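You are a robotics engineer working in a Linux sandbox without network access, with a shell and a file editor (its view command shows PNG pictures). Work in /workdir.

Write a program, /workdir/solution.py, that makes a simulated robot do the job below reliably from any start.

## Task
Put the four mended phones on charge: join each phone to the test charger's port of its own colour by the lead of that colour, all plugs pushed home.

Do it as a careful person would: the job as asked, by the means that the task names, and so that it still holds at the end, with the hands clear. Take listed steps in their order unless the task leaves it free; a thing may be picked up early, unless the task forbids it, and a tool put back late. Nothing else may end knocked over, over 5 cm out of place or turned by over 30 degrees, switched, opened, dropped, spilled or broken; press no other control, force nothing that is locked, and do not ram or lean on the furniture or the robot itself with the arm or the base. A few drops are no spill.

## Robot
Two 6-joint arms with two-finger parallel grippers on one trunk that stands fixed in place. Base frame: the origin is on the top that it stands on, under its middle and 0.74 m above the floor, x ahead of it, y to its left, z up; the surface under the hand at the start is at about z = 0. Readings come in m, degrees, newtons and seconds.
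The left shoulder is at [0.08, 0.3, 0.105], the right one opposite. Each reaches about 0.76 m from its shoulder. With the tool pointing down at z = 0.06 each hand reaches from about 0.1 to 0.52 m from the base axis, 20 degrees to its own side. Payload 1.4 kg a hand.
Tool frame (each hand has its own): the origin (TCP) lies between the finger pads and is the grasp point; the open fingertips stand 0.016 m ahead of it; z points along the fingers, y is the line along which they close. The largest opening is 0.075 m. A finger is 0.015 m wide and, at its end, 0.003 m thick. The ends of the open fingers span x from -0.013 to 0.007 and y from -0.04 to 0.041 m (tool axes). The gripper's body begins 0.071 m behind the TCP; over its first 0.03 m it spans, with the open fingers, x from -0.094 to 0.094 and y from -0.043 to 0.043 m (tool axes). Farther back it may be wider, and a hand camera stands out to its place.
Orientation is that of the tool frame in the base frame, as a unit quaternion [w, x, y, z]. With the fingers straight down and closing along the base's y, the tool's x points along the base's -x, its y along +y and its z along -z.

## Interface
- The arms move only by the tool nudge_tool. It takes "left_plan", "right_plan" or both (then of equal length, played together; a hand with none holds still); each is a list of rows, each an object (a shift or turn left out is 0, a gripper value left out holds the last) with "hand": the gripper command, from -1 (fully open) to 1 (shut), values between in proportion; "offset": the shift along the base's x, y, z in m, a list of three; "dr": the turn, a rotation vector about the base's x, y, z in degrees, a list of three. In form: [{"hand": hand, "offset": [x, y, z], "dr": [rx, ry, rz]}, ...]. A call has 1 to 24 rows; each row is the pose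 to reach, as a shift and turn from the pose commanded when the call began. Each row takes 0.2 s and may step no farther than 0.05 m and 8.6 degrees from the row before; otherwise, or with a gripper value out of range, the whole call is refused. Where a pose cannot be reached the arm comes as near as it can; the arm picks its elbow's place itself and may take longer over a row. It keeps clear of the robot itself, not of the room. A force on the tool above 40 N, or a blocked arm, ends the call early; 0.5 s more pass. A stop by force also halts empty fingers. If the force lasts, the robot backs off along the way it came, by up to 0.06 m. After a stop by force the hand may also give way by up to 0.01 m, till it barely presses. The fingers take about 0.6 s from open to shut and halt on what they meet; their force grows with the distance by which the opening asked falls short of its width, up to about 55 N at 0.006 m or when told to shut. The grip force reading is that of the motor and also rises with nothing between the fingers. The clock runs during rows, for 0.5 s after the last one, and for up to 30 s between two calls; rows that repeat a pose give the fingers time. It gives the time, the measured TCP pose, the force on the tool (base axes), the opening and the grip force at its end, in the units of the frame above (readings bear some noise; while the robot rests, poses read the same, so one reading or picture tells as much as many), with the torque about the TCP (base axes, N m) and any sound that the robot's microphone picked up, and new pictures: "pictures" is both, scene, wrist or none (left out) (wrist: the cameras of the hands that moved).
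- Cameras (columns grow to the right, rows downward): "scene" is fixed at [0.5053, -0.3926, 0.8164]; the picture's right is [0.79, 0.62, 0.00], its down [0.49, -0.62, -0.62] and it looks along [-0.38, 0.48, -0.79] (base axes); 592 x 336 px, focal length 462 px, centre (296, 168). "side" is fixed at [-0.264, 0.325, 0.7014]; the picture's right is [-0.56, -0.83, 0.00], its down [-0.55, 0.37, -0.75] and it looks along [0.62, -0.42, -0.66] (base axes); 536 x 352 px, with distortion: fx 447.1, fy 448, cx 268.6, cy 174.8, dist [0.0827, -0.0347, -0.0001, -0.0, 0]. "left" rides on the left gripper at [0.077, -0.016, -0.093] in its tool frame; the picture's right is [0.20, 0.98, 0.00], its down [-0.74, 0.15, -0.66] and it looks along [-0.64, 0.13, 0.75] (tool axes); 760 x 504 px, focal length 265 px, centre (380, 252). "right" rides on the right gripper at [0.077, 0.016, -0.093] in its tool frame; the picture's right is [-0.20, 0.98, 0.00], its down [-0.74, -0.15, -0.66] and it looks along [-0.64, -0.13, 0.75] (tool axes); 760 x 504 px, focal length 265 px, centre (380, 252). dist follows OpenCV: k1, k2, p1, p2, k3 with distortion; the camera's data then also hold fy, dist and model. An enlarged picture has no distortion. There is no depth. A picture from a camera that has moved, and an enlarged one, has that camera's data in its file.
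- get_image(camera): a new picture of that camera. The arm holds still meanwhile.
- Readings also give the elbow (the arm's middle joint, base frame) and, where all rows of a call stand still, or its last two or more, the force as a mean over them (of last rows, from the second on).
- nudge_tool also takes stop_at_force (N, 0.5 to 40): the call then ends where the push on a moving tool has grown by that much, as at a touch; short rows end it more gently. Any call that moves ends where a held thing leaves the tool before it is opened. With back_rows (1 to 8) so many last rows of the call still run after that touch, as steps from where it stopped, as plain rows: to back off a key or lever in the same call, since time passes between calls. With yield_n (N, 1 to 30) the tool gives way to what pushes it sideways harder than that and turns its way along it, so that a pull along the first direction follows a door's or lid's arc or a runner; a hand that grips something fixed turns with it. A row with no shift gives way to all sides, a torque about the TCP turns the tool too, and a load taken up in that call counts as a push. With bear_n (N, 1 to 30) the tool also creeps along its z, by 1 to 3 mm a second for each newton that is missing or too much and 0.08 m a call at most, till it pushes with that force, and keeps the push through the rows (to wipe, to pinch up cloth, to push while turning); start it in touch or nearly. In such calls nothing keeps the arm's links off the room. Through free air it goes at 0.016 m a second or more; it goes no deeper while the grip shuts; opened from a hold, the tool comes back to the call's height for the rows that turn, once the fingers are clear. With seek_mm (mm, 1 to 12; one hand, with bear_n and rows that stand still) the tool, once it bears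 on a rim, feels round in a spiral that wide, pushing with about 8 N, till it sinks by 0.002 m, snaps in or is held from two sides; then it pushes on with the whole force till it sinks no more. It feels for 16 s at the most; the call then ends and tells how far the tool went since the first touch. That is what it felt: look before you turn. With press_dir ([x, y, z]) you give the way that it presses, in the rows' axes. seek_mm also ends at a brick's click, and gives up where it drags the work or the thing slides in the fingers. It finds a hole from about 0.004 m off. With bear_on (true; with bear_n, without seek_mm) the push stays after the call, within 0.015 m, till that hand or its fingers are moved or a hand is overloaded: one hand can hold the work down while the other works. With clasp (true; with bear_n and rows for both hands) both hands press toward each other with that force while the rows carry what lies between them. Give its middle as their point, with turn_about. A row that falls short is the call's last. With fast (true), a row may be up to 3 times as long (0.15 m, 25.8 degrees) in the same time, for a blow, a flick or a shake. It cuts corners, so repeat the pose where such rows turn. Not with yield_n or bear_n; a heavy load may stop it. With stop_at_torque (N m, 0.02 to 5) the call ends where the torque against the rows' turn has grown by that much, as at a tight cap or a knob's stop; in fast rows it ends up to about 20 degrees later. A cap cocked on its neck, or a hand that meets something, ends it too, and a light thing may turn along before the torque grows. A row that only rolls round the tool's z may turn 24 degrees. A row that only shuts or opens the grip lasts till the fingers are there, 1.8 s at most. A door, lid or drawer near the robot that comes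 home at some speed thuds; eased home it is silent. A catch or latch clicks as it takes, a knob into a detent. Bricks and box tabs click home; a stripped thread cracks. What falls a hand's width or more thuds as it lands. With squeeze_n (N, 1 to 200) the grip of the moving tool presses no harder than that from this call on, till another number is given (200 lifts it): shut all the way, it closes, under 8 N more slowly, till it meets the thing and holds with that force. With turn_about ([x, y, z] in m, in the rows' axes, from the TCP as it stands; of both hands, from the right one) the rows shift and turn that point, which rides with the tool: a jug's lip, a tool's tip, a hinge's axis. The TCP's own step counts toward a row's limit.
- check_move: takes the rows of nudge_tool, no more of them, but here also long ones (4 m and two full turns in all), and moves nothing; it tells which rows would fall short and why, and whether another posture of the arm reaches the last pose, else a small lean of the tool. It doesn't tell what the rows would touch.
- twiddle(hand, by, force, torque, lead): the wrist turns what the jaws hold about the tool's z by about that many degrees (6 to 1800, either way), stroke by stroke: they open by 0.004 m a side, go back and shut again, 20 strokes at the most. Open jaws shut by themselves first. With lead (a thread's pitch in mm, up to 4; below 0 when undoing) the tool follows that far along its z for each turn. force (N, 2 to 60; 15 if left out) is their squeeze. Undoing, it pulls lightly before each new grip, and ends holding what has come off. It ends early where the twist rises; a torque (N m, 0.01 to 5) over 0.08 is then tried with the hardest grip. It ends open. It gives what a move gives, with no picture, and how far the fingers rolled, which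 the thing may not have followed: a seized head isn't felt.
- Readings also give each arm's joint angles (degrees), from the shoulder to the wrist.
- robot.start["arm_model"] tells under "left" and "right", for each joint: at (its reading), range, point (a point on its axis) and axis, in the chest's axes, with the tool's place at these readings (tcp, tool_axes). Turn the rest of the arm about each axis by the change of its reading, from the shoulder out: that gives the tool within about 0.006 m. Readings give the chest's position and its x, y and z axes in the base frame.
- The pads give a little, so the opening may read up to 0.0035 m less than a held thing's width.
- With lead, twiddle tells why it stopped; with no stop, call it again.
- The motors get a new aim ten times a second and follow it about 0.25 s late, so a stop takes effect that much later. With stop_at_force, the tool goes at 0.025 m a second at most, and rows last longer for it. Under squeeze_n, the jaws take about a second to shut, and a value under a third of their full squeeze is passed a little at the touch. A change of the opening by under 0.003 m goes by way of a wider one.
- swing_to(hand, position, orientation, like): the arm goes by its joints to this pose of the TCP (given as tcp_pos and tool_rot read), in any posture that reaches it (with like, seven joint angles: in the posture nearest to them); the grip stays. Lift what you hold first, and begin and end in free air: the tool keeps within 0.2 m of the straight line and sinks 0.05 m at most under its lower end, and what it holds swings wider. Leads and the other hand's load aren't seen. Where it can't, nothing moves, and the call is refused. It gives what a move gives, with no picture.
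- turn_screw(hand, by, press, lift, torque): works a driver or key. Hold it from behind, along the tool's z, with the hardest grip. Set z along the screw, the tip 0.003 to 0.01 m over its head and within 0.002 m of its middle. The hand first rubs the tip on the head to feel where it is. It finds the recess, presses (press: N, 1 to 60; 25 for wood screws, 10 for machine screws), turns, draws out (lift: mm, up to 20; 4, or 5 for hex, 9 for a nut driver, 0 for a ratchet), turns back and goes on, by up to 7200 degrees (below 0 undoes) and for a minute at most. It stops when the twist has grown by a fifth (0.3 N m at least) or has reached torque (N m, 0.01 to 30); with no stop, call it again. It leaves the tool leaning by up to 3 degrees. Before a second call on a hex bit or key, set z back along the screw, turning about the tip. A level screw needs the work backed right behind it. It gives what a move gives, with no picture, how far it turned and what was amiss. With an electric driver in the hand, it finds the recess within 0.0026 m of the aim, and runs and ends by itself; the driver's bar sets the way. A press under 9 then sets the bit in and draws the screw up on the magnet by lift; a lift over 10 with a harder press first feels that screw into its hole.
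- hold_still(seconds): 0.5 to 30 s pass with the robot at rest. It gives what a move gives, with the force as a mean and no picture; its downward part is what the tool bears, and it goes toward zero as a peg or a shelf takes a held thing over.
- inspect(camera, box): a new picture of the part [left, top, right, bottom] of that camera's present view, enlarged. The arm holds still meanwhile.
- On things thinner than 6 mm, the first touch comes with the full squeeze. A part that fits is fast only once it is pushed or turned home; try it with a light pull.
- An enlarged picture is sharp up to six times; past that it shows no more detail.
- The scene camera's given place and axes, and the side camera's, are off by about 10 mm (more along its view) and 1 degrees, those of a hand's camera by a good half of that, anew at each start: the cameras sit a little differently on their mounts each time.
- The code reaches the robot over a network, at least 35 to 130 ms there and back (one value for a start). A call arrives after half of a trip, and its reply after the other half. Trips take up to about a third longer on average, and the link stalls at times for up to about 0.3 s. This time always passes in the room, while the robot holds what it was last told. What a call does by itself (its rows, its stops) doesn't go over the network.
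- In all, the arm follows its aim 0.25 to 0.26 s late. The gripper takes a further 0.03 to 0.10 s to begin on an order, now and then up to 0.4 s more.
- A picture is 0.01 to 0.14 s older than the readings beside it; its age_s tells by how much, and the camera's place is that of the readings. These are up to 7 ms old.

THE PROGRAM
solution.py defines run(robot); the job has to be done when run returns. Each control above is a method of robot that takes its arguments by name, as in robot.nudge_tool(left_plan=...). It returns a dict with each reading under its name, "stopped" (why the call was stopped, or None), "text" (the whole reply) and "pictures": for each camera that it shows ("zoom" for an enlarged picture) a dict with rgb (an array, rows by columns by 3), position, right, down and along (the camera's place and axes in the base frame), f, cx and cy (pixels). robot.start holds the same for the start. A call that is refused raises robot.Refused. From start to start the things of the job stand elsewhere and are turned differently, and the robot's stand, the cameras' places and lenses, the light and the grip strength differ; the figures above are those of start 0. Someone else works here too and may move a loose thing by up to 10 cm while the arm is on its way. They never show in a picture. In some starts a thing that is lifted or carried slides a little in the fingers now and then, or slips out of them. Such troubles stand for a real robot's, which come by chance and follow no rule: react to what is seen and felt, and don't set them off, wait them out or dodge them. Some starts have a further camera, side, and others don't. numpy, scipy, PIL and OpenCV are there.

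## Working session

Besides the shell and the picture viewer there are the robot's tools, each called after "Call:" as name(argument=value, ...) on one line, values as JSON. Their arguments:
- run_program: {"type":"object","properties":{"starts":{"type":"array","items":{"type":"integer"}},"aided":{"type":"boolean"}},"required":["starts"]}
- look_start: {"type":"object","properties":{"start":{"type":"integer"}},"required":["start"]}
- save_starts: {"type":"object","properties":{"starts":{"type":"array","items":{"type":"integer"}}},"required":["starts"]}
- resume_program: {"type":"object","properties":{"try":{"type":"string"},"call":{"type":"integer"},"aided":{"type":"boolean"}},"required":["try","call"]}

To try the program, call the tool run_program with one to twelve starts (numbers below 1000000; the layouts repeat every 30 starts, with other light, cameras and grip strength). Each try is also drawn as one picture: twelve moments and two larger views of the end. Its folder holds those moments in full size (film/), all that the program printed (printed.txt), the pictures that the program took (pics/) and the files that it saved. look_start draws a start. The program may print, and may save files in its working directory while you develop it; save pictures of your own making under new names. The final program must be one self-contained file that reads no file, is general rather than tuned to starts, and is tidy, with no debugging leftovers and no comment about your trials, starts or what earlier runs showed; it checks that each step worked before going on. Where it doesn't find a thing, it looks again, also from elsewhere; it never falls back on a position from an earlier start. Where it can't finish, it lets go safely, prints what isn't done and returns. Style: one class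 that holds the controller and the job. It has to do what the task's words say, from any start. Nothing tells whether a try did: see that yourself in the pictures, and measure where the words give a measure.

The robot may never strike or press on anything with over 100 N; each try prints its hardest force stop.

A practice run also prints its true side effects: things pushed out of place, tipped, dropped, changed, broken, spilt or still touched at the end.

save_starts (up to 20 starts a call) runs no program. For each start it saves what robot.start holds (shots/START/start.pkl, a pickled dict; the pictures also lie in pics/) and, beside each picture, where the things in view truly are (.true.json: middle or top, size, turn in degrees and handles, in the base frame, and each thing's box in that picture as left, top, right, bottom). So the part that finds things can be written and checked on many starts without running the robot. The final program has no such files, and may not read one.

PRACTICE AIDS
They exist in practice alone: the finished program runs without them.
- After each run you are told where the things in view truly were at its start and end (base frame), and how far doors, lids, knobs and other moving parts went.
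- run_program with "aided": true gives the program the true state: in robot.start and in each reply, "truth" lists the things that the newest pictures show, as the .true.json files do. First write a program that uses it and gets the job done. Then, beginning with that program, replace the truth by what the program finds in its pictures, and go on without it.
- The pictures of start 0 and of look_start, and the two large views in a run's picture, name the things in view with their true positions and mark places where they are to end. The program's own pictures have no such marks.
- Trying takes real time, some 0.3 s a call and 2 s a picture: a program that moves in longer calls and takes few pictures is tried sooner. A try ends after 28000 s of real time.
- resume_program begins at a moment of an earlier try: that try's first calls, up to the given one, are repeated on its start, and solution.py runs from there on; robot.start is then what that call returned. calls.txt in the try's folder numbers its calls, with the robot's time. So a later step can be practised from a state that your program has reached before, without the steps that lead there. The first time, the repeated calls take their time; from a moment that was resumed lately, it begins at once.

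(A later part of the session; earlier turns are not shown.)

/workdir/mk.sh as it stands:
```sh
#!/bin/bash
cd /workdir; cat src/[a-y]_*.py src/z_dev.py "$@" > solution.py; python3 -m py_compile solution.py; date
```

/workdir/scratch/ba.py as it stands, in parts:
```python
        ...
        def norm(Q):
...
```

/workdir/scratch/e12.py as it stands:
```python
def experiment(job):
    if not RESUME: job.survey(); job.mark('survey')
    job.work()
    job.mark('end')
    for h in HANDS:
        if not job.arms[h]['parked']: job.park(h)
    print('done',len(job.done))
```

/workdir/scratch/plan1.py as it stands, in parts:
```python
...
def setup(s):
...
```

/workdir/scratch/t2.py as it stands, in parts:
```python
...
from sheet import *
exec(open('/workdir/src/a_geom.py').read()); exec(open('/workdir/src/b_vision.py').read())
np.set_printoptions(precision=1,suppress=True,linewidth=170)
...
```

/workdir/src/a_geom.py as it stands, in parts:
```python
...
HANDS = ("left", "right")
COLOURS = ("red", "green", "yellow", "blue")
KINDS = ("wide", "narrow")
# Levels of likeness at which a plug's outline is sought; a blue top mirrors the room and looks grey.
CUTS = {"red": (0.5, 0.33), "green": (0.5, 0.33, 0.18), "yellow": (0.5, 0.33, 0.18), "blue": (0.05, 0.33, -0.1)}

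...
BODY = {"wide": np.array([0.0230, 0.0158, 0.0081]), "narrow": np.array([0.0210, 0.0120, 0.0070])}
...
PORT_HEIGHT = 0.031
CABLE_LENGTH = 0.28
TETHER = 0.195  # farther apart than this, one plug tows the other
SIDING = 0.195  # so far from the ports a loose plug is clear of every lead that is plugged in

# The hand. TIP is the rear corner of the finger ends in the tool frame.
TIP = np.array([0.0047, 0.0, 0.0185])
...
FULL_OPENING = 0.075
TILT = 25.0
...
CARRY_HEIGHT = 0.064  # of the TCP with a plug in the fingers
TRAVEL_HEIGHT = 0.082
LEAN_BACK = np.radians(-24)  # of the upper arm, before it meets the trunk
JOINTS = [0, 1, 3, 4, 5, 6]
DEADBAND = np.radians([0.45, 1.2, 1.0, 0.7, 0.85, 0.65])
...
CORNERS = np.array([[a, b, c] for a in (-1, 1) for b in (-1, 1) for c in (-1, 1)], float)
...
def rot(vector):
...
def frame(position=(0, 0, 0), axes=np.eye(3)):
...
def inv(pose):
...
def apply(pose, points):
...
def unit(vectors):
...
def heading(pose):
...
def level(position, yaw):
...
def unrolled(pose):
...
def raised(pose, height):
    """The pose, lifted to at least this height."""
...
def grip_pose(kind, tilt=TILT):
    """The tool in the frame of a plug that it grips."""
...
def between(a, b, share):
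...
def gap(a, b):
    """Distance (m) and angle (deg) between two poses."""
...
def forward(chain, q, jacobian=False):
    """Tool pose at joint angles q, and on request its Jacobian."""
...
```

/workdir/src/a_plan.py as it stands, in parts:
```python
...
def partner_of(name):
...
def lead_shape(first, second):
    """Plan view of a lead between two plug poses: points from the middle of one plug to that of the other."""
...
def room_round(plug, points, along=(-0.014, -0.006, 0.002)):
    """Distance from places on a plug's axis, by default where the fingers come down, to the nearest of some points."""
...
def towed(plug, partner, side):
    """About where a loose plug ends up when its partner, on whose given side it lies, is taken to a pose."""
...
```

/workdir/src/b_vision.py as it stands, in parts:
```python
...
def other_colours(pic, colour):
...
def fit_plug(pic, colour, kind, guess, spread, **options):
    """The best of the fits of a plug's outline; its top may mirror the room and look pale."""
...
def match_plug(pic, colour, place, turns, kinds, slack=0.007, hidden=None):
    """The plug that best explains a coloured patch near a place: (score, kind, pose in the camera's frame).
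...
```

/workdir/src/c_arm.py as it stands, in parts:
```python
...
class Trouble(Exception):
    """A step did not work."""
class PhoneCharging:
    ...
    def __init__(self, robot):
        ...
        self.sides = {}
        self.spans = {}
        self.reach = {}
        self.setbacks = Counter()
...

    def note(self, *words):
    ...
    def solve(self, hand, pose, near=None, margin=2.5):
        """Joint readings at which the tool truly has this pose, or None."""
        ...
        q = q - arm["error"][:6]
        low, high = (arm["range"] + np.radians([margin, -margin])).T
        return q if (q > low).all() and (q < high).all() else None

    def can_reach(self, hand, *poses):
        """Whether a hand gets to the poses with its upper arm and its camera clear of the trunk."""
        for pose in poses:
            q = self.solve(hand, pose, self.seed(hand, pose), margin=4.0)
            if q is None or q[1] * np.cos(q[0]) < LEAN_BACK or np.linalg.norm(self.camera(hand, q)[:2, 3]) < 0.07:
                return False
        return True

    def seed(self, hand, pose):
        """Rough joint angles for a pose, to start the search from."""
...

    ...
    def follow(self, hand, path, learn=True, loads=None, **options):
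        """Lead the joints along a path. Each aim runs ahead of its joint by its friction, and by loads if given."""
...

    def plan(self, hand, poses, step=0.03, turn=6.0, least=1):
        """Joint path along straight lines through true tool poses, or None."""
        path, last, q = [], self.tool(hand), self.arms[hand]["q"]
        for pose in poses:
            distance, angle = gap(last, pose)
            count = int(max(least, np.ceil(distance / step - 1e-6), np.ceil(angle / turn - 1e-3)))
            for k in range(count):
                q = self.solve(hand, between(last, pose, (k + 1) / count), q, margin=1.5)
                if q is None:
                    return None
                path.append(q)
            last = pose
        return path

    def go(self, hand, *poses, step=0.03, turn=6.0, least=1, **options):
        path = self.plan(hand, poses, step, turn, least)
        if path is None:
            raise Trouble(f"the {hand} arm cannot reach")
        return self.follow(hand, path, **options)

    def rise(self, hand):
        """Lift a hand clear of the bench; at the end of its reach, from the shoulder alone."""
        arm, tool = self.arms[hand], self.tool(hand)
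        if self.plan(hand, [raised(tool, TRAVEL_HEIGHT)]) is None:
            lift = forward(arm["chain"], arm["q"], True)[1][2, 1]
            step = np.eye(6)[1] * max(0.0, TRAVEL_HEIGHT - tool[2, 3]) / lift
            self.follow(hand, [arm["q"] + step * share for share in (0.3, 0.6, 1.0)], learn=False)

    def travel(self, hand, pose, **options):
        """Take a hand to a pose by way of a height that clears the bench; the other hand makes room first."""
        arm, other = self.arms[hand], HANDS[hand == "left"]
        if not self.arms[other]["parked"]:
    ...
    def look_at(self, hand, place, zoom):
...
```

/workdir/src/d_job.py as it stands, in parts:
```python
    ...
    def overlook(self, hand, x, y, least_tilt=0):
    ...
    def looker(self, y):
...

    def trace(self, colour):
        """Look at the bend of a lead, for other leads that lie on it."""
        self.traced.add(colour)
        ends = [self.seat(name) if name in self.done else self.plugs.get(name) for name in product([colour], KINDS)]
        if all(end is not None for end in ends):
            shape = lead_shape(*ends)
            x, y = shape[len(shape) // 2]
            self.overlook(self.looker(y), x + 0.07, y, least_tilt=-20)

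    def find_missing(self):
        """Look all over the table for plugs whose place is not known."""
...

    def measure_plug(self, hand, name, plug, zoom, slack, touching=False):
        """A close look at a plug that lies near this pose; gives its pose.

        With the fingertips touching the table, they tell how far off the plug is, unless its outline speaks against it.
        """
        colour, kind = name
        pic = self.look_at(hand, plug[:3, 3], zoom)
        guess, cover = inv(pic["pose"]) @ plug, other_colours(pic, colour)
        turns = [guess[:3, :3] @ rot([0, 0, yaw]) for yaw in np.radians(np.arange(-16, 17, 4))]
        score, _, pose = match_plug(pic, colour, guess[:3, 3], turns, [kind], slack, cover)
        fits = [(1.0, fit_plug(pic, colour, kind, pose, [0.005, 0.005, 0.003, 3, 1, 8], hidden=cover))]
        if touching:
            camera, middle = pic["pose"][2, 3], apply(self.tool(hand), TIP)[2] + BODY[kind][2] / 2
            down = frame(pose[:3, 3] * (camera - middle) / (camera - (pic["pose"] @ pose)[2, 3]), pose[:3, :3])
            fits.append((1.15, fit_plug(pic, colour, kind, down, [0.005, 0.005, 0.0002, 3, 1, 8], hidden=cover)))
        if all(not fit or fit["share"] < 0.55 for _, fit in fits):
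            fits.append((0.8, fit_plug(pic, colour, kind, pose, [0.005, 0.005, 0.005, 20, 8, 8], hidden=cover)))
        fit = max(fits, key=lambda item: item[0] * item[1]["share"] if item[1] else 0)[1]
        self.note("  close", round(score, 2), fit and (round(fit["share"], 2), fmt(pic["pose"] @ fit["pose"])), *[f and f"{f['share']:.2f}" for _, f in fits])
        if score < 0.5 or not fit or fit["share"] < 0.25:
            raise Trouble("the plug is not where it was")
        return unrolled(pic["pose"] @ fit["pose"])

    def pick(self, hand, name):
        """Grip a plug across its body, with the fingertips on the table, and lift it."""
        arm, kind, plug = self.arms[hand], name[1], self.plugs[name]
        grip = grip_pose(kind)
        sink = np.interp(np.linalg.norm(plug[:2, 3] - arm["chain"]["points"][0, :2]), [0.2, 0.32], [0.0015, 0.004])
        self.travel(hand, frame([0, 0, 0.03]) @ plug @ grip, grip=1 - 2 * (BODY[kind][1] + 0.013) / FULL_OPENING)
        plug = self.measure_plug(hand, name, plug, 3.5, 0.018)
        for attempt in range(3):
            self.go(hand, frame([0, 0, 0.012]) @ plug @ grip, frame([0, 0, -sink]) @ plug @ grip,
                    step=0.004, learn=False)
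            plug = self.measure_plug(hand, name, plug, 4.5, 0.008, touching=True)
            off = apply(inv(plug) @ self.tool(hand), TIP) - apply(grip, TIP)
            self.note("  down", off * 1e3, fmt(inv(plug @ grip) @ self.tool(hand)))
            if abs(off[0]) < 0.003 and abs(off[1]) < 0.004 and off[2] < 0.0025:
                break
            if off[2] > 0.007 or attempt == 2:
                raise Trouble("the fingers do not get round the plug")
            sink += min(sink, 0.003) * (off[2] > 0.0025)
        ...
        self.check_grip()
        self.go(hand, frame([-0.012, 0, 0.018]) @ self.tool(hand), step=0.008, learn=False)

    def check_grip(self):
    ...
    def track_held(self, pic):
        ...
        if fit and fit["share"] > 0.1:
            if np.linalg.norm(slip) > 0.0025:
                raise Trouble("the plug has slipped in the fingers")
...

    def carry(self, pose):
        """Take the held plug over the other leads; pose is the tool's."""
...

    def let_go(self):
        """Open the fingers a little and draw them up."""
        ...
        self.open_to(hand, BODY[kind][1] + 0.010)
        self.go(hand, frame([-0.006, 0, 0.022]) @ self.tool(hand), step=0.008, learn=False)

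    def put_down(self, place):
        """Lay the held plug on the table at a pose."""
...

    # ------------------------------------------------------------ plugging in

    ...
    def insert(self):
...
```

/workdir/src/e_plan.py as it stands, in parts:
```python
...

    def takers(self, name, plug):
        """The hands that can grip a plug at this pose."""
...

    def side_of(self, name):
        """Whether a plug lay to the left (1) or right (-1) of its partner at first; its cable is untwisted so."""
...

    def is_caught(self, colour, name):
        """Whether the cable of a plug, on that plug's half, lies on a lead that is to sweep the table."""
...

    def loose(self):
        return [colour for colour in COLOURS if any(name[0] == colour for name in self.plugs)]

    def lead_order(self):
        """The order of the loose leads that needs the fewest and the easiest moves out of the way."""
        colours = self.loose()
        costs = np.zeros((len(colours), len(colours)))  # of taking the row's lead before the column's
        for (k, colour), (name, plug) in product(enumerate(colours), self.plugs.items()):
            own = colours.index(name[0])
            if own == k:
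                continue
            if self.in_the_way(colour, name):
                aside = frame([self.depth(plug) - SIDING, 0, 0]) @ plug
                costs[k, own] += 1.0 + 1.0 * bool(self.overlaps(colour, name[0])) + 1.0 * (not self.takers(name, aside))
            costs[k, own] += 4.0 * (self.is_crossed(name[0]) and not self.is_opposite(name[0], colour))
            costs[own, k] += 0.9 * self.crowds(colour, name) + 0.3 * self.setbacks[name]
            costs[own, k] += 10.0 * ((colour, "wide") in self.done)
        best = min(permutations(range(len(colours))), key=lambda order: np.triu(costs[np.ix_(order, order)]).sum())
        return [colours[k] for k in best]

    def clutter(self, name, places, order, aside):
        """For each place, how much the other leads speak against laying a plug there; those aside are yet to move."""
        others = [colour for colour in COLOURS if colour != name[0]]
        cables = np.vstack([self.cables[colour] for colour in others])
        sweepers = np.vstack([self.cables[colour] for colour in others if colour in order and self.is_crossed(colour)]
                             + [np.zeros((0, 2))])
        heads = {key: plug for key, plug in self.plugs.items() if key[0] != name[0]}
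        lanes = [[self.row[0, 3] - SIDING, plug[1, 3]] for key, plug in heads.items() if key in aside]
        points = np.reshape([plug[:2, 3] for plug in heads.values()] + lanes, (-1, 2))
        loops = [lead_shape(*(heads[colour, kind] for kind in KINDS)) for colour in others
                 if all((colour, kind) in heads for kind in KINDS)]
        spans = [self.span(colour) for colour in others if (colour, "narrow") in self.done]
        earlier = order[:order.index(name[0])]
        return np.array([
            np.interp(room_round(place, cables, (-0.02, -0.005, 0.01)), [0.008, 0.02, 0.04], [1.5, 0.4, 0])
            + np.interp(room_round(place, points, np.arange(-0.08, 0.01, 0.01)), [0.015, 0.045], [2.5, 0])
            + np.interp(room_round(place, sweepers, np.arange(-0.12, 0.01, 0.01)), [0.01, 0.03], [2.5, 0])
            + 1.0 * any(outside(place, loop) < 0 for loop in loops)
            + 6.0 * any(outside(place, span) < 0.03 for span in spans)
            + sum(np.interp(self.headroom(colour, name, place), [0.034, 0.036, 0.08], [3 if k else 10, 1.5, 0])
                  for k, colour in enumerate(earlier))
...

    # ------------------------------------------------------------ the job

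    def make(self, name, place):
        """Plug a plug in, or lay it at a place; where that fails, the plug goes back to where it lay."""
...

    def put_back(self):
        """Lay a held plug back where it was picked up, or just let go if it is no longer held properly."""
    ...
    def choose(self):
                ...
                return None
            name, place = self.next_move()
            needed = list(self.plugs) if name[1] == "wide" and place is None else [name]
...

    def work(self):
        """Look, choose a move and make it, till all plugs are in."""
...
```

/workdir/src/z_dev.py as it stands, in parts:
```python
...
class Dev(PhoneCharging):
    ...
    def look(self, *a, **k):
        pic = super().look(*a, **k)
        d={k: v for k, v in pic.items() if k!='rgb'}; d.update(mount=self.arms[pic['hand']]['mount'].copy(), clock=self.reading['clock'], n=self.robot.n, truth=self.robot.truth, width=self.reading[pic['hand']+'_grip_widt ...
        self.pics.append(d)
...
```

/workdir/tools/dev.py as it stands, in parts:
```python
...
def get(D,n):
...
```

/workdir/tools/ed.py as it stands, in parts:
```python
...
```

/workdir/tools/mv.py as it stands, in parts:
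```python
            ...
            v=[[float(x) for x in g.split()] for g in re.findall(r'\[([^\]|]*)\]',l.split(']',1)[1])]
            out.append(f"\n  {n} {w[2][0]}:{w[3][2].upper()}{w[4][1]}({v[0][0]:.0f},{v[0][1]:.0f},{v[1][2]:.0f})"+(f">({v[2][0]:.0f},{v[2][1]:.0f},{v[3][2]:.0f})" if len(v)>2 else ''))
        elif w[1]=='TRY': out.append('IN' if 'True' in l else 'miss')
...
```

```bash
cd /workdir && python3 - <<'EOF'
import sys; sys.path.insert(0,'tools')
from ed import *
sub('a_geom.py',('"blue": (0.05, 0.33, -0.1)}','"blue": (0.3, 0.05, -0.1)}'),
 ("LEAN_BACK = np.radians(-24)  # of the upper arm, before it meets the trunk\n",
  "LEAN = np.array([0.445, 0.29])  # how far an upper arm may lean backwards and outwards, as sines\nTRUNK_ROOM = 0.08  # that a hand's camera keeps from the trunk's axis\n"),
 ("TETHER = 0.195  # farther apart than this, one plug tows the other\n",
  "TETHER = 0.195  # farther apart than this, one plug tows the other\nSPREAD = 0.072  # between the plugs of a lead that lies relaxed\nGIVE = 0.05  # by so much a plug lags when its partner is moved\n"))
block('c_arm.py','        low, high = (arm["range"]','    def seed(','''        low, high = (arm["range"] + np.radians([margin, -margin])).T
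        lean = np.sin(np.radians(margin) - q[1]) * np.array([np.cos(q[0]), np.sin(q[0])])
        room = np.linalg.norm((pose @ arm["mount"])[:2, 3]) - TRUNK_ROOM - 0.002 * margin
        return q if (q > low).all() and (q < high).all() and (lean < LEAN).all() and room > 0 else None

    def can_reach(self, hand, *poses):
        """Whether a hand gets to the poses, with something to spare."""
        return all(self.solve(hand, pose, self.seed(hand, pose), margin=4.0) is not None for pose in poses)

''')
block('c_arm.py','    def plan(','    def go(','''    def plan(self, hand, poses, step=0.03, turn=6.0, least=1):
        """Joint path along straight lines through true tool poses, or None. High up it skirts the trunk."""
        marks, last, path = [], self.tool(hand), [self.arms[hand]["q"]]
        for pose in poses:
            distance, angle = gap(last, pose)
            count = int(max(least, np.ceil(distance / step - 1e-6), np.ceil(angle / turn - 1e-3)))
            marks += [between(last, pose, (k + 1) / count) for k in range(count)]
            last = pose
        for mark in marks:
            free = mark is not marks[-1] and mark[2, 3] > CARRY_HEIGHT - 0.005
            tries = (self.solve(hand, frame([ahead, 0, 0]) @ mark, path[-1], margin=1.5)
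                     for ahead in np.arange(0, 0.08 if free else 0.001, 0.005))
            path.append(next((q for q in tries if q is not None), None))
            if path[-1] is None:
                return None
        return path[1:]

''')
block('c_arm.py','    def rise(','    def travel(','''    def rise(self, hand):
        """Lift a hand clear of the bench; at the far end of its reach, from the shoulder alone."""
        arm, tool = self.arms[hand], self.tool(hand)
        if self.plan(hand, [raised(tool, TRAVEL_HEIGHT)]) is None:
            lift = forward(arm["chain"], arm["q"], True)[1][2, 1]
            step = np.eye(6)[1] * max(0.0, TRAVEL_HEIGHT - tool[2, 3]) / lift
            if arm["q"][1] < 0:
                step[2] = -0.1
            self.follow(hand, [arm["q"] + step * share for share in (0.3, 0.6, 1.0)], learn=False)

''')
block('d_job.py','    def measure_plug(','        plug = self.measure_plug(hand, name, plug, 3.5','''    def measure_plug(self, hand, name, plug, zoom, slack, touching=False):
        """A close look at a plug that lies near this pose; gives its pose.

        With the fingertips touching the table, they tell how far off the plug is, unless its outline speaks against it.
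        """
        colour, kind = name
        pic = self.look_at(hand, plug[:3, 3], zoom)
        guess, cover = inv(pic["pose"]) @ plug, other_colours(pic, colour)

        def fit(seed, depth=0.003, roll=3, nod=1, weight=1.0):
            found = fit_plug(pic, colour, kind, seed, [0.005, 0.005, depth, roll, nod, 8], hidden=cover)
            return (found["share"] * weight, found["pose"]) if found else (0.0, seed)

        turns = [guess[:3, :3] @ rot([0, 0, yaw]) for yaw in np.radians(np.arange(-16, 17, 4))]
        score, _, pose = match_plug(pic, colour, guess[:3, 3], turns, [kind], slack, cover)
        fits = [fit(pose)]
        if fits[0][0] < 0.6:
            fits += [fit(guess), fit(pose, 0.005, 20, 8, 0.8)]
        share, pose = max(fits, key=lambda item: item[0])
        if touching:
            camera, middle = pic["pose"][2, 3], apply(self.tool(hand), TIP)[2] + BODY[kind][2] / 2
            down = frame(pose[:3, 3] * (camera - middle) / (camera - (pic["pose"] @ pose)[2, 3]), pose[:3, :3])
            fits.append(fit(down, 0.0002, weight=1.15))
        share, pose = max(fits, key=lambda item: item[0])
        self.note("  close", round(score, 2), (round(share, 2), fmt(pic["pose"] @ pose)), *[f"{f[0]:.2f}" for f in fits])
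        if share < 0.25 or score + share < 0.85:
            raise Trouble("the plug is not where it was")
        return unrolled(pic["pose"] @ pose)

    def withdraw(self, hand):
        """Draw a hand up a little; close to the ports also away from them."""
        tool = self.tool(hand)
        back = np.interp(self.depth(tool), [0.05, 0.1], [0.008, 0])
        self.go(hand, frame([-back, 0, 0.02]) @ tool, step=0.008, learn=False)

    def pick(self, hand, name, tilt):
        """Grip a plug across its body, with the fingertips on the table, and lift it."""
        arm, kind, plug = self.arms[hand], name[1], self.plugs[name]
        grip = grip_pose(kind, tilt)
        sink = np.interp(np.linalg.norm(plug[:2, 3] - arm["chain"]["points"][0, :2]), [0.2, 0.32], [0.0015, 0.004])
        self.travel(hand, frame([0, 0, 0.03]) @ plug @ grip, grip=1 - 2 * (BODY[kind][1] + 0.013) / FULL_OPENING)
''')
sub('d_job.py',("        self.go(hand, frame([-0.012, 0, 0.018]) @ self.tool(hand), step=0.008, learn=False)\n","        self.withdraw(hand)\n"),
 ("        self.go(hand, frame([-0.006, 0, 0.022]) @ self.tool(hand), step=0.008, learn=False)\n","        self.withdraw(hand)\n"),
 ("if np.linalg.norm(slip) > 0.0025:","if np.linalg.norm(slip) > 0.0035:"))
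block('d_job.py','    def put_down(','    # ------------------------------------------------------------ plugging in','''    def put_down(self, place, shove=np.zeros(3)):
        """Lay the held plug on the table at a pose; going beyond that first shoves the rest of the lead along."""
        hand, name = self.held["hand"], self.held["name"]
        pose = frame([0, 0, BODY[name[1]][2] / 2 - place[2, 3]]) @ place @ inv(self.held["pose"])
        beyond = [raised(frame(shove * [share, 1, 0]) @ pose, CARRY_HEIGHT) for share in (1, 0.5, 0)]
        self.carry(*[via for via in beyond if self.can_reach(hand, via)][:1], frame([0, 0, 0.015]) @ pose)
        self.go(hand, pose, step=0.005, learn=False)
        self.let_go()
        self.plugs[name] = place

''')
block('d_job.py','    def carry(','    def let_go(','''    def carry(self, *poses):
        """Take the held plug over the other leads; the poses are the tool's."""
        hand = self.held["hand"]
        over = [raised(pose, CARRY_HEIGHT) for pose in (self.tool(hand), *poses)]
        self.go(hand, *over, poses[-1], step=0.018, turn=4.0)
        self.check_grip()

''')
block('d_job.py','    def trace(','    def find_missing(','''    def trace(self, colour):
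        """Look at the bend of a lead, for other leads that lie on it."""
        self.traced.add(colour)
        shape = self.shape(colour)
        x, y = shape[len(shape) // 2]
        self.overlook(self.looker(y), x + 0.07, y, least_tilt=-20)

''')
sub('c_arm.py',("        self.spans = {}\n","        self.spans = {}\n"))
block('e_plan.py','    def takers(','    def side_of(','''    def takers(self, plug, tilt):
        """The hands that can grip a plug at this pose with their fingers leaning so."""
        key = tilt, plug.round(3).tobytes()
        if key not in self.reach:
            grip = plug @ grip_pose("wide", tilt)
            clear = tilt == TILT or self.depth(plug) > 0.045 - tilt / 1000
            self.reach[key] = [hand for hand in HANDS
                               if clear and self.can_reach(hand, grip, raised(grip, TRAVEL_HEIGHT))]
        return self.reach[key]

    def grip_for(self, name, plug, place=None):
        """The hand and the tilt to take a plug from this pose to a place, or else into its port; None if there is none."""
        tilts = [TILT] if place is None else [TILT, TILT / 2, 0]
        place = frame([0.015, 0, 0]) @ self.seat(name) if place is None else place
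        for tilt in tilts:
            hands = [hand for hand in self.takers(plug, tilt) if hand in self.takers(place, tilt)]
            if hands:
                return max(hands, key=lambda hand: self.arms[hand]["side"] * (plug[1, 3] + 2 * place[1, 3])), tilt
        return None

''')
block('e_plan.py','    def is_caught(','    # ------------------------------------------------------------ the job','''    def loose(self):
        return [colour for colour in COLOURS if self.ends(colour)]

    def ends(self, colour):
        """The loose plugs of a lead, as far as they are found: {name: pose}."""
        return {name: self.plugs[name] for name in product([colour], KINDS) if name in self.plugs}

    def shape(self, colour, ends=None):
        """Plan view of a loose lead, from its wide plug to its narrow one, as it lies or with its plugs elsewhere."""
        ends = ends or self.ends(colour)
        name = next(iter(ends))
        beside = ends[name] @ frame([0, -SPREAD * (self.side_of(name) or 1), 0])
        return lead_shape(*(self.seat(key) if key in self.done else ends.get(key, beside)
                            for key in product([colour], KINDS)))

    def way_to(self, name, place):
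        """How much of a lead lies between one of its plugs and a place on it, from 0 to 1."""
        shape = self.shape(name[0])
        share = np.linalg.norm(shape - place, axis=1).argmin() / (len(shape) - 1)
        return share if name[1] == "wide" else 1 - share

    def crowds(self, colour, name):
        """Whether a lead lies where the fingers have to come down for a plug, other than right beneath it."""
        plug = self.plugs[name]
        beneath = any(room_round(plug, place) < 0.015 for place in self.overlaps(name[0], colour))
        return colour != name[0] and not beneath and room_round(plug, self.cables[colour]) < BODY[name[1]][1] / 2 + 0.008

    def blocks(self, other, colour):
        """Whether another lead has to be laid aside before a lead is plugged in."""
        return bool(any(self.headroom(colour, *end) < 0.032 for end in self.ends(other).items())
                    or self.overlaps(other, colour) or self.crowds(other, next(iter(self.ends(colour)))))

    def lane(self, colour):
        """Plan view of a lead that is pushed straight back on to the siding."""
        back = SIDING - np.mean([self.depth(plug) for plug in self.ends(colour).values()])
        return self.shape(colour) - [max(back, 0.0), 0]

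    def bother(self, colour):
        """How hard it is to lay a lead aside."""
        others, lane = [other for other in self.loose() if other != colour], self.lane(colour)
        return (1.0 + 1.5 * any(self.overlaps(other, colour) for other in others)
                + 1.5 * any(cdist(lane, self.shape(other)).min() < 0.01 for other in others)
                + 1.0 * (not self.takers(level([*lane[0], 0.004], 0), TILT)))

    def lead_order(self):
        """The order of the loose leads that needs the fewest and the easiest moves out of the way."""
        colours = self.loose()
        bother = {colour: self.bother(colour) for colour in colours}
        blocking = [pair for pair in permutations(colours, 2) if self.blocks(*pair)]

        def cost(order):
            total = 0.0
            for k, colour in enumerate(order):
                total += bother[colour] * any((colour, other) in blocking for other in order[:k])
                total += 5.0 * self.is_crossed(colour) * sum(not self.is_opposite(colour, other) for other in order[:k])
                total += k * (20.0 * ((colour, "wide") in self.done) - 0.3 * self.setbacks[colour, "wide"])
            return total

        return min(permutations(colours), key=cost)

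    def berths(self, colour):
        """The ways to lay the loose plugs of a lead side by side, facing the ports: each is {name: pose}."""
        middle, sides = self.middle(), {name: self.side_of(name) for name in self.ends(colour)}
        return [{name: middle @ frame([-depth, (k + 2 * side) * SPREAD / 4, 0.004 - PORT_HEIGHT])
                 for name, side in sides.items()}
                for depth in (0.11, 0.16, SIDING, SIDING + 0.02) for k in range(-14, 17)]

    def rate_berth(self, colour, berth, earlier, obstacles):
        """What speaks against a berth: the way there, the leads to be plugged in before it and those that lie about."""
        first, now, then = next(iter(berth)), self.shape(colour), self.shape(colour, berth)
        cost = 1.0 * (not self.grip_for(first, berth[first])) + 4.0 * self.leaves(first[0], berth)
        for name, place in berth.items():
            way = place[:2, 3] - self.plugs[name][:2, 3]
            cost += np.abs(way) @ [2.0, 5.0] + 8.0 * (not self.grip_for(name, place, place))
            cost += sum(np.interp(self.headroom(other, name, place), [0.034, 0.036, 0.08], [weight, 0.8, 0])
                        for other, weight in earlier.items())
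        for points, weight in obstacles:
            cost += np.interp(cdist(then, points).min(), [0.008, 0.04], [weight, 0])
            cost += np.interp(cdist((now + then) / 2, points).min(), [0.004, 0.02], [weight / 3, 0])
        return cost

    def leaves(self, colour, berth):
        """Whether a berth would strain a lead whose other plug is already in."""
        return any(partner_of(name) in self.done and gap(place, self.seat(partner_of(name)))[0] > TETHER
                   for name, place in berth.items())

    def lay_aside(self, colour, order, aside):
        """The best move that takes a lead out of the way: (cost, name of the plug to carry, berth), or None."""
        ahead = order[:order.index(colour)]
        earlier = {other: 10.0 if other not in ahead[1:] else 3.0 for other in COLOURS
                   if other in ahead or (other, "narrow") in self.done}
        obstacles = [(np.array([[0.03, 0.0]] + [arm["chain"]["points"][0, :2] for arm in self.arms.values()]), 0.7)]
        for other in set(order) - {colour}:
            weight = 4.0 if other in ahead or self.overlaps(colour, other) else 2.0
            obstacles += [(np.vstack([self.shape(other), self.cables[other]]), weight)]
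            obstacles += [(self.lane(other), 1.5)] * (other in aside)
        crossings = [place for other in order for place in self.overlaps(colour, other)]
        handicaps = {name: self.setbacks[name] + 5.0 * any(self.crowds(other, name) for other in COLOURS)
                     + 6.0 * min([self.way_to(name, place) for place in crossings], default=0.0)
                     for name in self.ends(colour)}
        moves = []
        for berth in self.berths(colour):
            cost = self.rate_berth(colour, berth, earlier, obstacles)
            for name, place in berth.items():
                way = gap(place, self.plugs[name])[0]
                if way > 0.025 and self.grip_for(name, self.plugs[name], place):
                    moves.append((cost + handicaps[name] - min(way, 0.1), name, berth))
        return min(moves, key=lambda move: move[0], default=None)

    def unhook(self, colours):
        """Where two leads each lie on the other: the move that undoes their front crossing, or None.

        The plug of the one that is on top there goes back over it, into the loop of the other.
        """
        choices = [(self.way_to(name, place) + min(self.way_to(key, place) for key in self.ends(lower)), name, lower)
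                   for upper, lower in permutations(colours, 2) for place in self.overlaps(upper, lower)
                   for name in self.ends(upper)]
        _, name, lower = min(choices)
        shape = self.shape(lower)
        place = level([*(shape[4] + shape[-5]) / 2, 0.004], heading(self.plugs[name]))
        return (name, {name: place}) if self.grip_for(name, self.plugs[name], place) else None

    def next_move(self):
        """The next move: (name of a plug, berth for its lead or None to plug it in)."""
        order = self.lead_order()
        name = next(iter(self.ends(order[0])))
        movable = [colour for colour in order if self.shifts[colour] < 5]
        aside = [colour for colour in movable if colour != name[0] and self.blocks(colour, name[0])]
        if not aside and not self.grip_for(name, self.plugs[name]):
            aside = [name[0]]
        for upper in movable * 2:
            if upper not in aside and any(self.overlaps(upper, lower) for lower in aside):
                aside.append(upper)
        free = [colour for colour in aside if not any(self.overlaps(upper, colour) for upper in aside)]
        self.note("PLAN", order, aside, free)
        if aside and not free:
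            move = self.unhook(aside)
            if move:
                return move
        moves = [move for move in (self.lay_aside(colour, order, aside) for colour in free or aside) if move]
        self.note("  costs", [(round(move[0], 1), move[1]) for move in moves])
        return min(moves, key=lambda move: move[0])[1:] if moves else (name, None)

''')
block('e_plan.py','    def make(','    def put_back(','''    def make(self, name, berth):
        """Plug a plug in, or take it to its lead's berth; where that fails, the plug goes back to where it lay."""
        place, partner = berth and berth[name], partner_of(name)
        grip = self.grip_for(name, self.plugs[name], place)
        self.note("MOVE", grip and grip[0] + str(int(grip[1])), name, fmt(self.plugs[name]), "->", place is not None and fmt(place))
        try:
            if not grip:
                raise Trouble("no hand can reach the plug")
            self.pick(grip[0], name, grip[1])
            if berth:
                lag = berth[partner][:3, 3] - self.plugs[partner][:3, 3] if partner in berth else np.zeros(3)
                self.put_down(place, unit(lag) * GIVE * (np.linalg.norm(lag) > 0.025))
                self.shifts[name[0]] += 1
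            else:
                self.insert()
            self.setbacks[name] = 0
        except Trouble as trouble:
            self.note("TROUBLE", trouble)
            self.setbacks[name] += 1
            self.put_back()
        self.scores.clear()
        self.traced.clear()

''')
block('e_plan.py','            name, place = self.next_move()','    def work(','''            name, berth = self.next_move()
            opening = name[1] == "wide" and not berth
            stale = [key for key in (self.plugs if opening else self.ends(name[0])) if key not in self.scores]
            if stale:
                self.look_for(min(stale, key=lambda key: self.arms[self.looker(self.plugs[key][1, 3])]["parked"]))
            elif (opening or berth) and name[0] not in self.traced and len(self.loose()) > 1:
                self.trace(name[0])
            else:
                break
        return (name, berth) if name in self.plugs else None

''')
sub('z_dev.py',("width=self.reading[pic['hand']+'_grip_width'])","width=self.reading[pic['hand']+'_grip_width'], held=copy.deepcopy(self.held))"))
EOF
cat scratch/reach2.py | head -20; cat > scratch/plan3.py <<'EOF'
exec(open('/workdir/scratch/plan1.py').read().split("def cables")[0])
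def curve(j,c):
    P=[j.seat((c,k)) if (c,k) in j.done else j.plugs[c,k] for k in KINDS]
    pts=lead_shape(*P); t=np.linspace(0,len(pts)-1,150); return P,np.c_[[np.interp(t,np.arange(len(pts)),pts[:,a]) for a in (0,1)]].T
def cables(j,rank):
    cv={}
    for c in COLOURS:
        P,cv[c]=curve(j,c); j.cables[c]=np.vstack([cv[c]]+[apply(p,CORNERS*[.012,.007,0])[:,:2] for p in P])
    j.crossings=[(a,b,cv[a][cdist(cv[a],cv[b]).min(1).argmin()]) for a in COLOURS for b in COLOURS if rank[a]>rank[b] and cdist(cv[a],cv[b]).min()<0.002]
REAL={0:'bg',2:'gb yr',3:'yg',4:'ry',10:'yg',17:'ry',20:'yg',21:'gy',26:'gy',27:'ry gb'}
for s in map(int,sys.argv[1:]):
    j,fx,cy=setup(s); out=[]; t0=time.time(); rank={c:k*0.01 for k,c in enumerate(COLOURS)}
    for p in REAL.get(s,'').split():
        for c in COLOURS: rank[c]+=c[0]==p[0]
    cables(j,rank)
    first=[x for x in j.crossings if x[0][0]+x[1][0] in REAL.get(s,'')]
    out.append(str([a[0]+'/'+b[0] for a,b,_ in first])); moved_=set()
    for i in range(20):
        if not j.plugs: break
        cables(j,rank); j.crossings=[x for x in j.crossings if x[0][0]+x[1][0] in REAL.get(s,'') or x[0] in moved_]
        name,berth=j.next_move(); p=partner_of(name); rank[name[0]]=10+i; moved_.add(name[0])
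        if berth is None:
            g=j.grip_for(name,j.plugs[name])
            out.append(f"{name[0][0].upper()}{name[1][0]}"+('' if g else '?')); j.done.add(name); j.plugs.pop(name)
            if p in j.plugs: j.plugs[p]=towed(j.plugs[p],j.seat(name),j.side_of(p))
        else:
            place=berth[name]; g=j.grip_for(name,j.plugs[name],place)
            out.append(f"{name[0][0]}{name[1][0]}({(j.plugs[name][1,3]-cy)*1e3:.0f},{j.depth(j.plugs[name])*1e3:.0f}>{(place[1,3]-cy)*1e3:.0f},{j.depth(place)*1e3:.0f}{'' if g[1]==25 else ' t%d'%g[1]})"); j.plugs.update(berth); j.shifts[name[0]]+=1
    print(s,len(out)-1,*out,f'{time.time()-t0:.0f}s',flush=True)
EOF
cat > scratch/pp.sh <<'EOF'
cd /workdir; (python3 scratch/plan3.py $(seq 0 14) > scratch/p1.txt 2>&1 & python3 scratch/plan3.py $(seq 15 29) > scratch/p2.txt 2>&1; wait); cat scratch/p1.txt scratch/p2.txt | sed -E 's/([GYRB])w \1n/\1/g'
EOF
bash scratch/pp.sh
```

```text
exec(open('/workdir/tools/dev.py').read())
class R: pass
def truth(s):
    T={}
    for f in glob.glob(f'/workdir/shots/{s}/pics/*.true.json'):
        for t in json.load(open(f))['things']: T[t['name']]=t
    return T
off=dict(green=.215,red=.127,blue=-.127,yellow=-.215); offw=dict(red=.054,green=.018,yellow=-.018,blue=-.054)
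if __name__=='__main__':
  for s in range(30):
    r=R(); r.start=pickle.load(open(f'/workdir/shots/{s}/start.pkl','rb')); j=PhoneCharging(r); T=truth(s)
    if s==0: print(np.degrees(j.arms['left']['range']).T)
    ph=([(T[c+' phone']['centre'],c) for c in off if c+' phone' in T]+[([0.459,0.275],'green')])[0]; fx=ph[0][0]-0.074; cy=ph[0][1]-off[ph[1]]
    out=[]
    for c in ('red','yellow','green','blue'):
        for k in KINDS:
            t=T.get(f'{k} {c} plug')
            if not t: out.append('?'); continue
            p=level(t['centre'],np.radians(t['yaw']+90)); g=grip_pose(k)
            port=level([fx,cy+(off if k=='narrow' else offw)[c],0.031],0)@inv(nose_of(k))@g
0 13 ['b/g'] yn(74,98>72,195 t12) rn(204,73>198,195 t0) bn(-145,137>-216,215) G Y rw(126,195>108,215 t0) Rw rn(173,166>36,195 t12) Rn B 3s
1 10 [] rw(209,60>216,160) yw(28,91>72,195) G B Y R 2s
2 11 ['g/b'] yn(96,80>108,195) rw(174,58>180,160) Gw gn(-119,-22>-18,110) Gn B Y R 2s
3 10 ['y/g'] rw(171,57>180,160) yw(29,52>-54,215) G B Y R 2s
4 11 ['r/y'] gw(-13,60>-18,195) rw(139,146>234,110) Yw yn(136,23>126,110) Yn R G B 2s
5 10 [] yw(64,82>18,195) rw(134,24>144,160) G B Y R 2s
6 9 [] yw(90,21>108,195) G B Y R 1s
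7 11 [] bw(-148,94>-144,195) gw(-15,78>-18,195) Yw yn(176,28>108,110) Yn R G B 2s
8 9 [] yw(6,45>18,195) G Y R B 2s
9 11 [] bw(-65,33>-216,160) gw(-40,101>-36,195) Yw yn(144,-1>126,110) Yn R G B 2s
10 10 [] bw(-169,56>-162,195 t12) gw(-61,93>-36,215) Y R G B 2s
11 10 [] yw(46,79>36,195) rw(205,59>216,160) G B Y R 2s
12 11 [] bn(-244,101>-252,195 t0) gn(-89,94>-90,195 t12) Y rn(231,91>198,110 t12) R G B 3s
13 10 [] yw(91,26>90,195) G B Yw rn(214,171>216,215 t0) Yn R 2s
14 9 [] gw(-6,93>0,195) Y R G B 2s
15 20 [] yw(34,3>18,195) rn(213,4>324,110) G B Y rw(252,110>252,160 t0) rw(252,160>252,195 t0) rw(252,195>252,160 t0) rw(252,160>252,195 t0) rw(252,195>252,160 t0) rw(252,160>252,195 t0) rw(252,195>252,160 t0) rw(252,160>252,195 t0) rw(252,195>252,160 t0) rw(252,160>252,195 t0) rw(252,195>252,160 t0) rw(252,160>252,195 t0) 3s
16 10 [] gw(-13,83>-0,195) Yw yn(177,-2>126,110) Yn R G B 2s
17 20 ['r/y'] bw(-167,69>-162,195) gw(-47,65>-36,195) rw(157,92>234,110 t12) Y rw(234,110>234,160 t0) rw(234,160>234,195 t0) rw(234,195>234,160 t0) rw(234,160>234,195 t0) rw(234,195>234,160 t0) rw(234,160>234,195 t0) rw(234,195>234,160 t0) rw(234,160>234,195 t0) rw(234,195>234,160 t0) rw(234,160>234,195 t0) rw(234,195>234,160 t0) rw(234,160>234,195 t0) rw(234,195>234,160 t0) rw(234,160>234,195 t0) rw(234,195>234,160 t0) 4s
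18 9 [] gw(-34,68>-36,195) Y R G B 2s
19 12 [] yw(50,31>36,195) rn(216,97>234,160 t0) G B Y rw(162,160>108,195 t0) Rw rn(180,155>36,195 t12) Rn 3s
20 10 ['y/g'] rn(207,60>216,195 t12) yn(19,124>-36,215) G B Y R 2s
21 10 ['g/y'] bw(-204,40>-216,160) gw(-18,92>-36,215) Y R G B 2s
22 10 [] yw(32,99>36,195) rn(211,39>234,160 t12) G B Y R 2s
23 10 [] rn(220,47>216,195 t12) yn(62,99>90,215) G B Y R 2s
24 9 [] yw(11,39>-0,195) G B Y R 2s
25 10 [] rn(210,98>216,195 t0) yw(43,35>54,195) G B Y R 2s
26 9 ['g/y'] gw(-21,69>-36,195) Y R G B 1s
27 10 ['r/y', 'g/b'] rw(68,103>180,160) yw(33,78>36,195) G B Y R 2s
28 10 [] yw(66,61>54,195) rw(215,44>216,160) G B Y R 2s
29 10 [] bw(-133,105>-144,195) gw(-25,42>-36,215) Y R G B 2s
```

```bash
cd /workdir && python3 - <<'EOF'
import sys; sys.path.insert(0,'tools')
from ed import *
sub('e_plan.py',("for depth in (0.11, 0.16, SIDING, SIDING + 0.02) for k","for depth in (0.075, 0.11, 0.16, SIDING, SIDING + 0.02) for k"),
("    def rate_berth(self, colour, berth, earlier, obstacles):","    def rate_berth(self, colour, berth, earlier, obstacles, is_next):"),
("        cost = 1.0 * (not self.grip_for(first, berth[first])) + 4.0 * self.leaves(first[0], berth)\n",
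 "        cost = (12.0 if is_next else 1.0) * (not self.grip_for(first, berth[first]))\n        if partner_of(first) in self.done:\n            cost += 12.0 * (gap(berth[first], self.seat(partner_of(first)))[0] > TETHER)\n"),
("self.rate_berth(colour, berth, earlier, obstacles)","self.rate_berth(colour, berth, earlier, obstacles, aside == order[:1])"),
("        if not aside and not self.grip_for(name, self.plugs[name]):","        if not aside and name[0] in movable and not self.grip_for(name, self.plugs[name]):"),
("        movable = [colour for colour in order if self.shifts[colour] < 5]","        movable = [colour for colour in order if self.shifts[colour] < (9 if colour == name[0] else 5)]"))
block('e_plan.py','    def leaves(','    def lay_aside(','')
EOF
sed -i 's/\[0.459,0.275\]/[0.459 if s==0 else 0.509,0.275 if s==0 else 0.325]/' scratch/plan1.py
python3 scratch/plan3.py 15 17 19 0 12 13 | sed -E 's/([GYRB])w \1n/\1/g'
python3 - <<'EOF'
import re
p='/workdir/tools/mv.py'; s=open(p).read()
s=s.replace("{w[2][0]}:","{w[2][0]}{'' if w[2][-2:]=='25' else w[2].lstrip('leftright')}:")
open(p,'w').write(s)
EOF
./mk.sh scratch/e12.py
```

```text
15 11 [] bw(-206,58>-216,160) gw(-80,67>-72,195) Yw yn(72,-20>36,110) Yn R G B 3s
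17 11 ['r/y'] bw(-167,69>-162,195) gw(-47,65>-36,195) rw(157,92>234,75) Y R G B 3s
19 12 [] yw(50,31>36,195) rn(216,97>234,160 t0) G B Y rw(162,160>108,195 t0) Rw rn(180,155>36,195 t12) Rn 3s
0 13 ['b/g'] yn(74,98>72,195 t12) rn(204,73>198,195 t0) bn(-145,137>-216,215) G Y rw(126,195>108,215 t0) Rw rn(173,166>36,195 t12) Rn B 4s
12 11 [] bn(-244,101>-252,195 t0) gn(-89,94>-90,195 t12) Y rw(162,111>162,75 t12) R G B 3s
13 10 [] yw(91,26>90,195) G B Yw rn(214,171>216,215 t0) Yn R 3s
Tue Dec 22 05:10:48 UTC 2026
```

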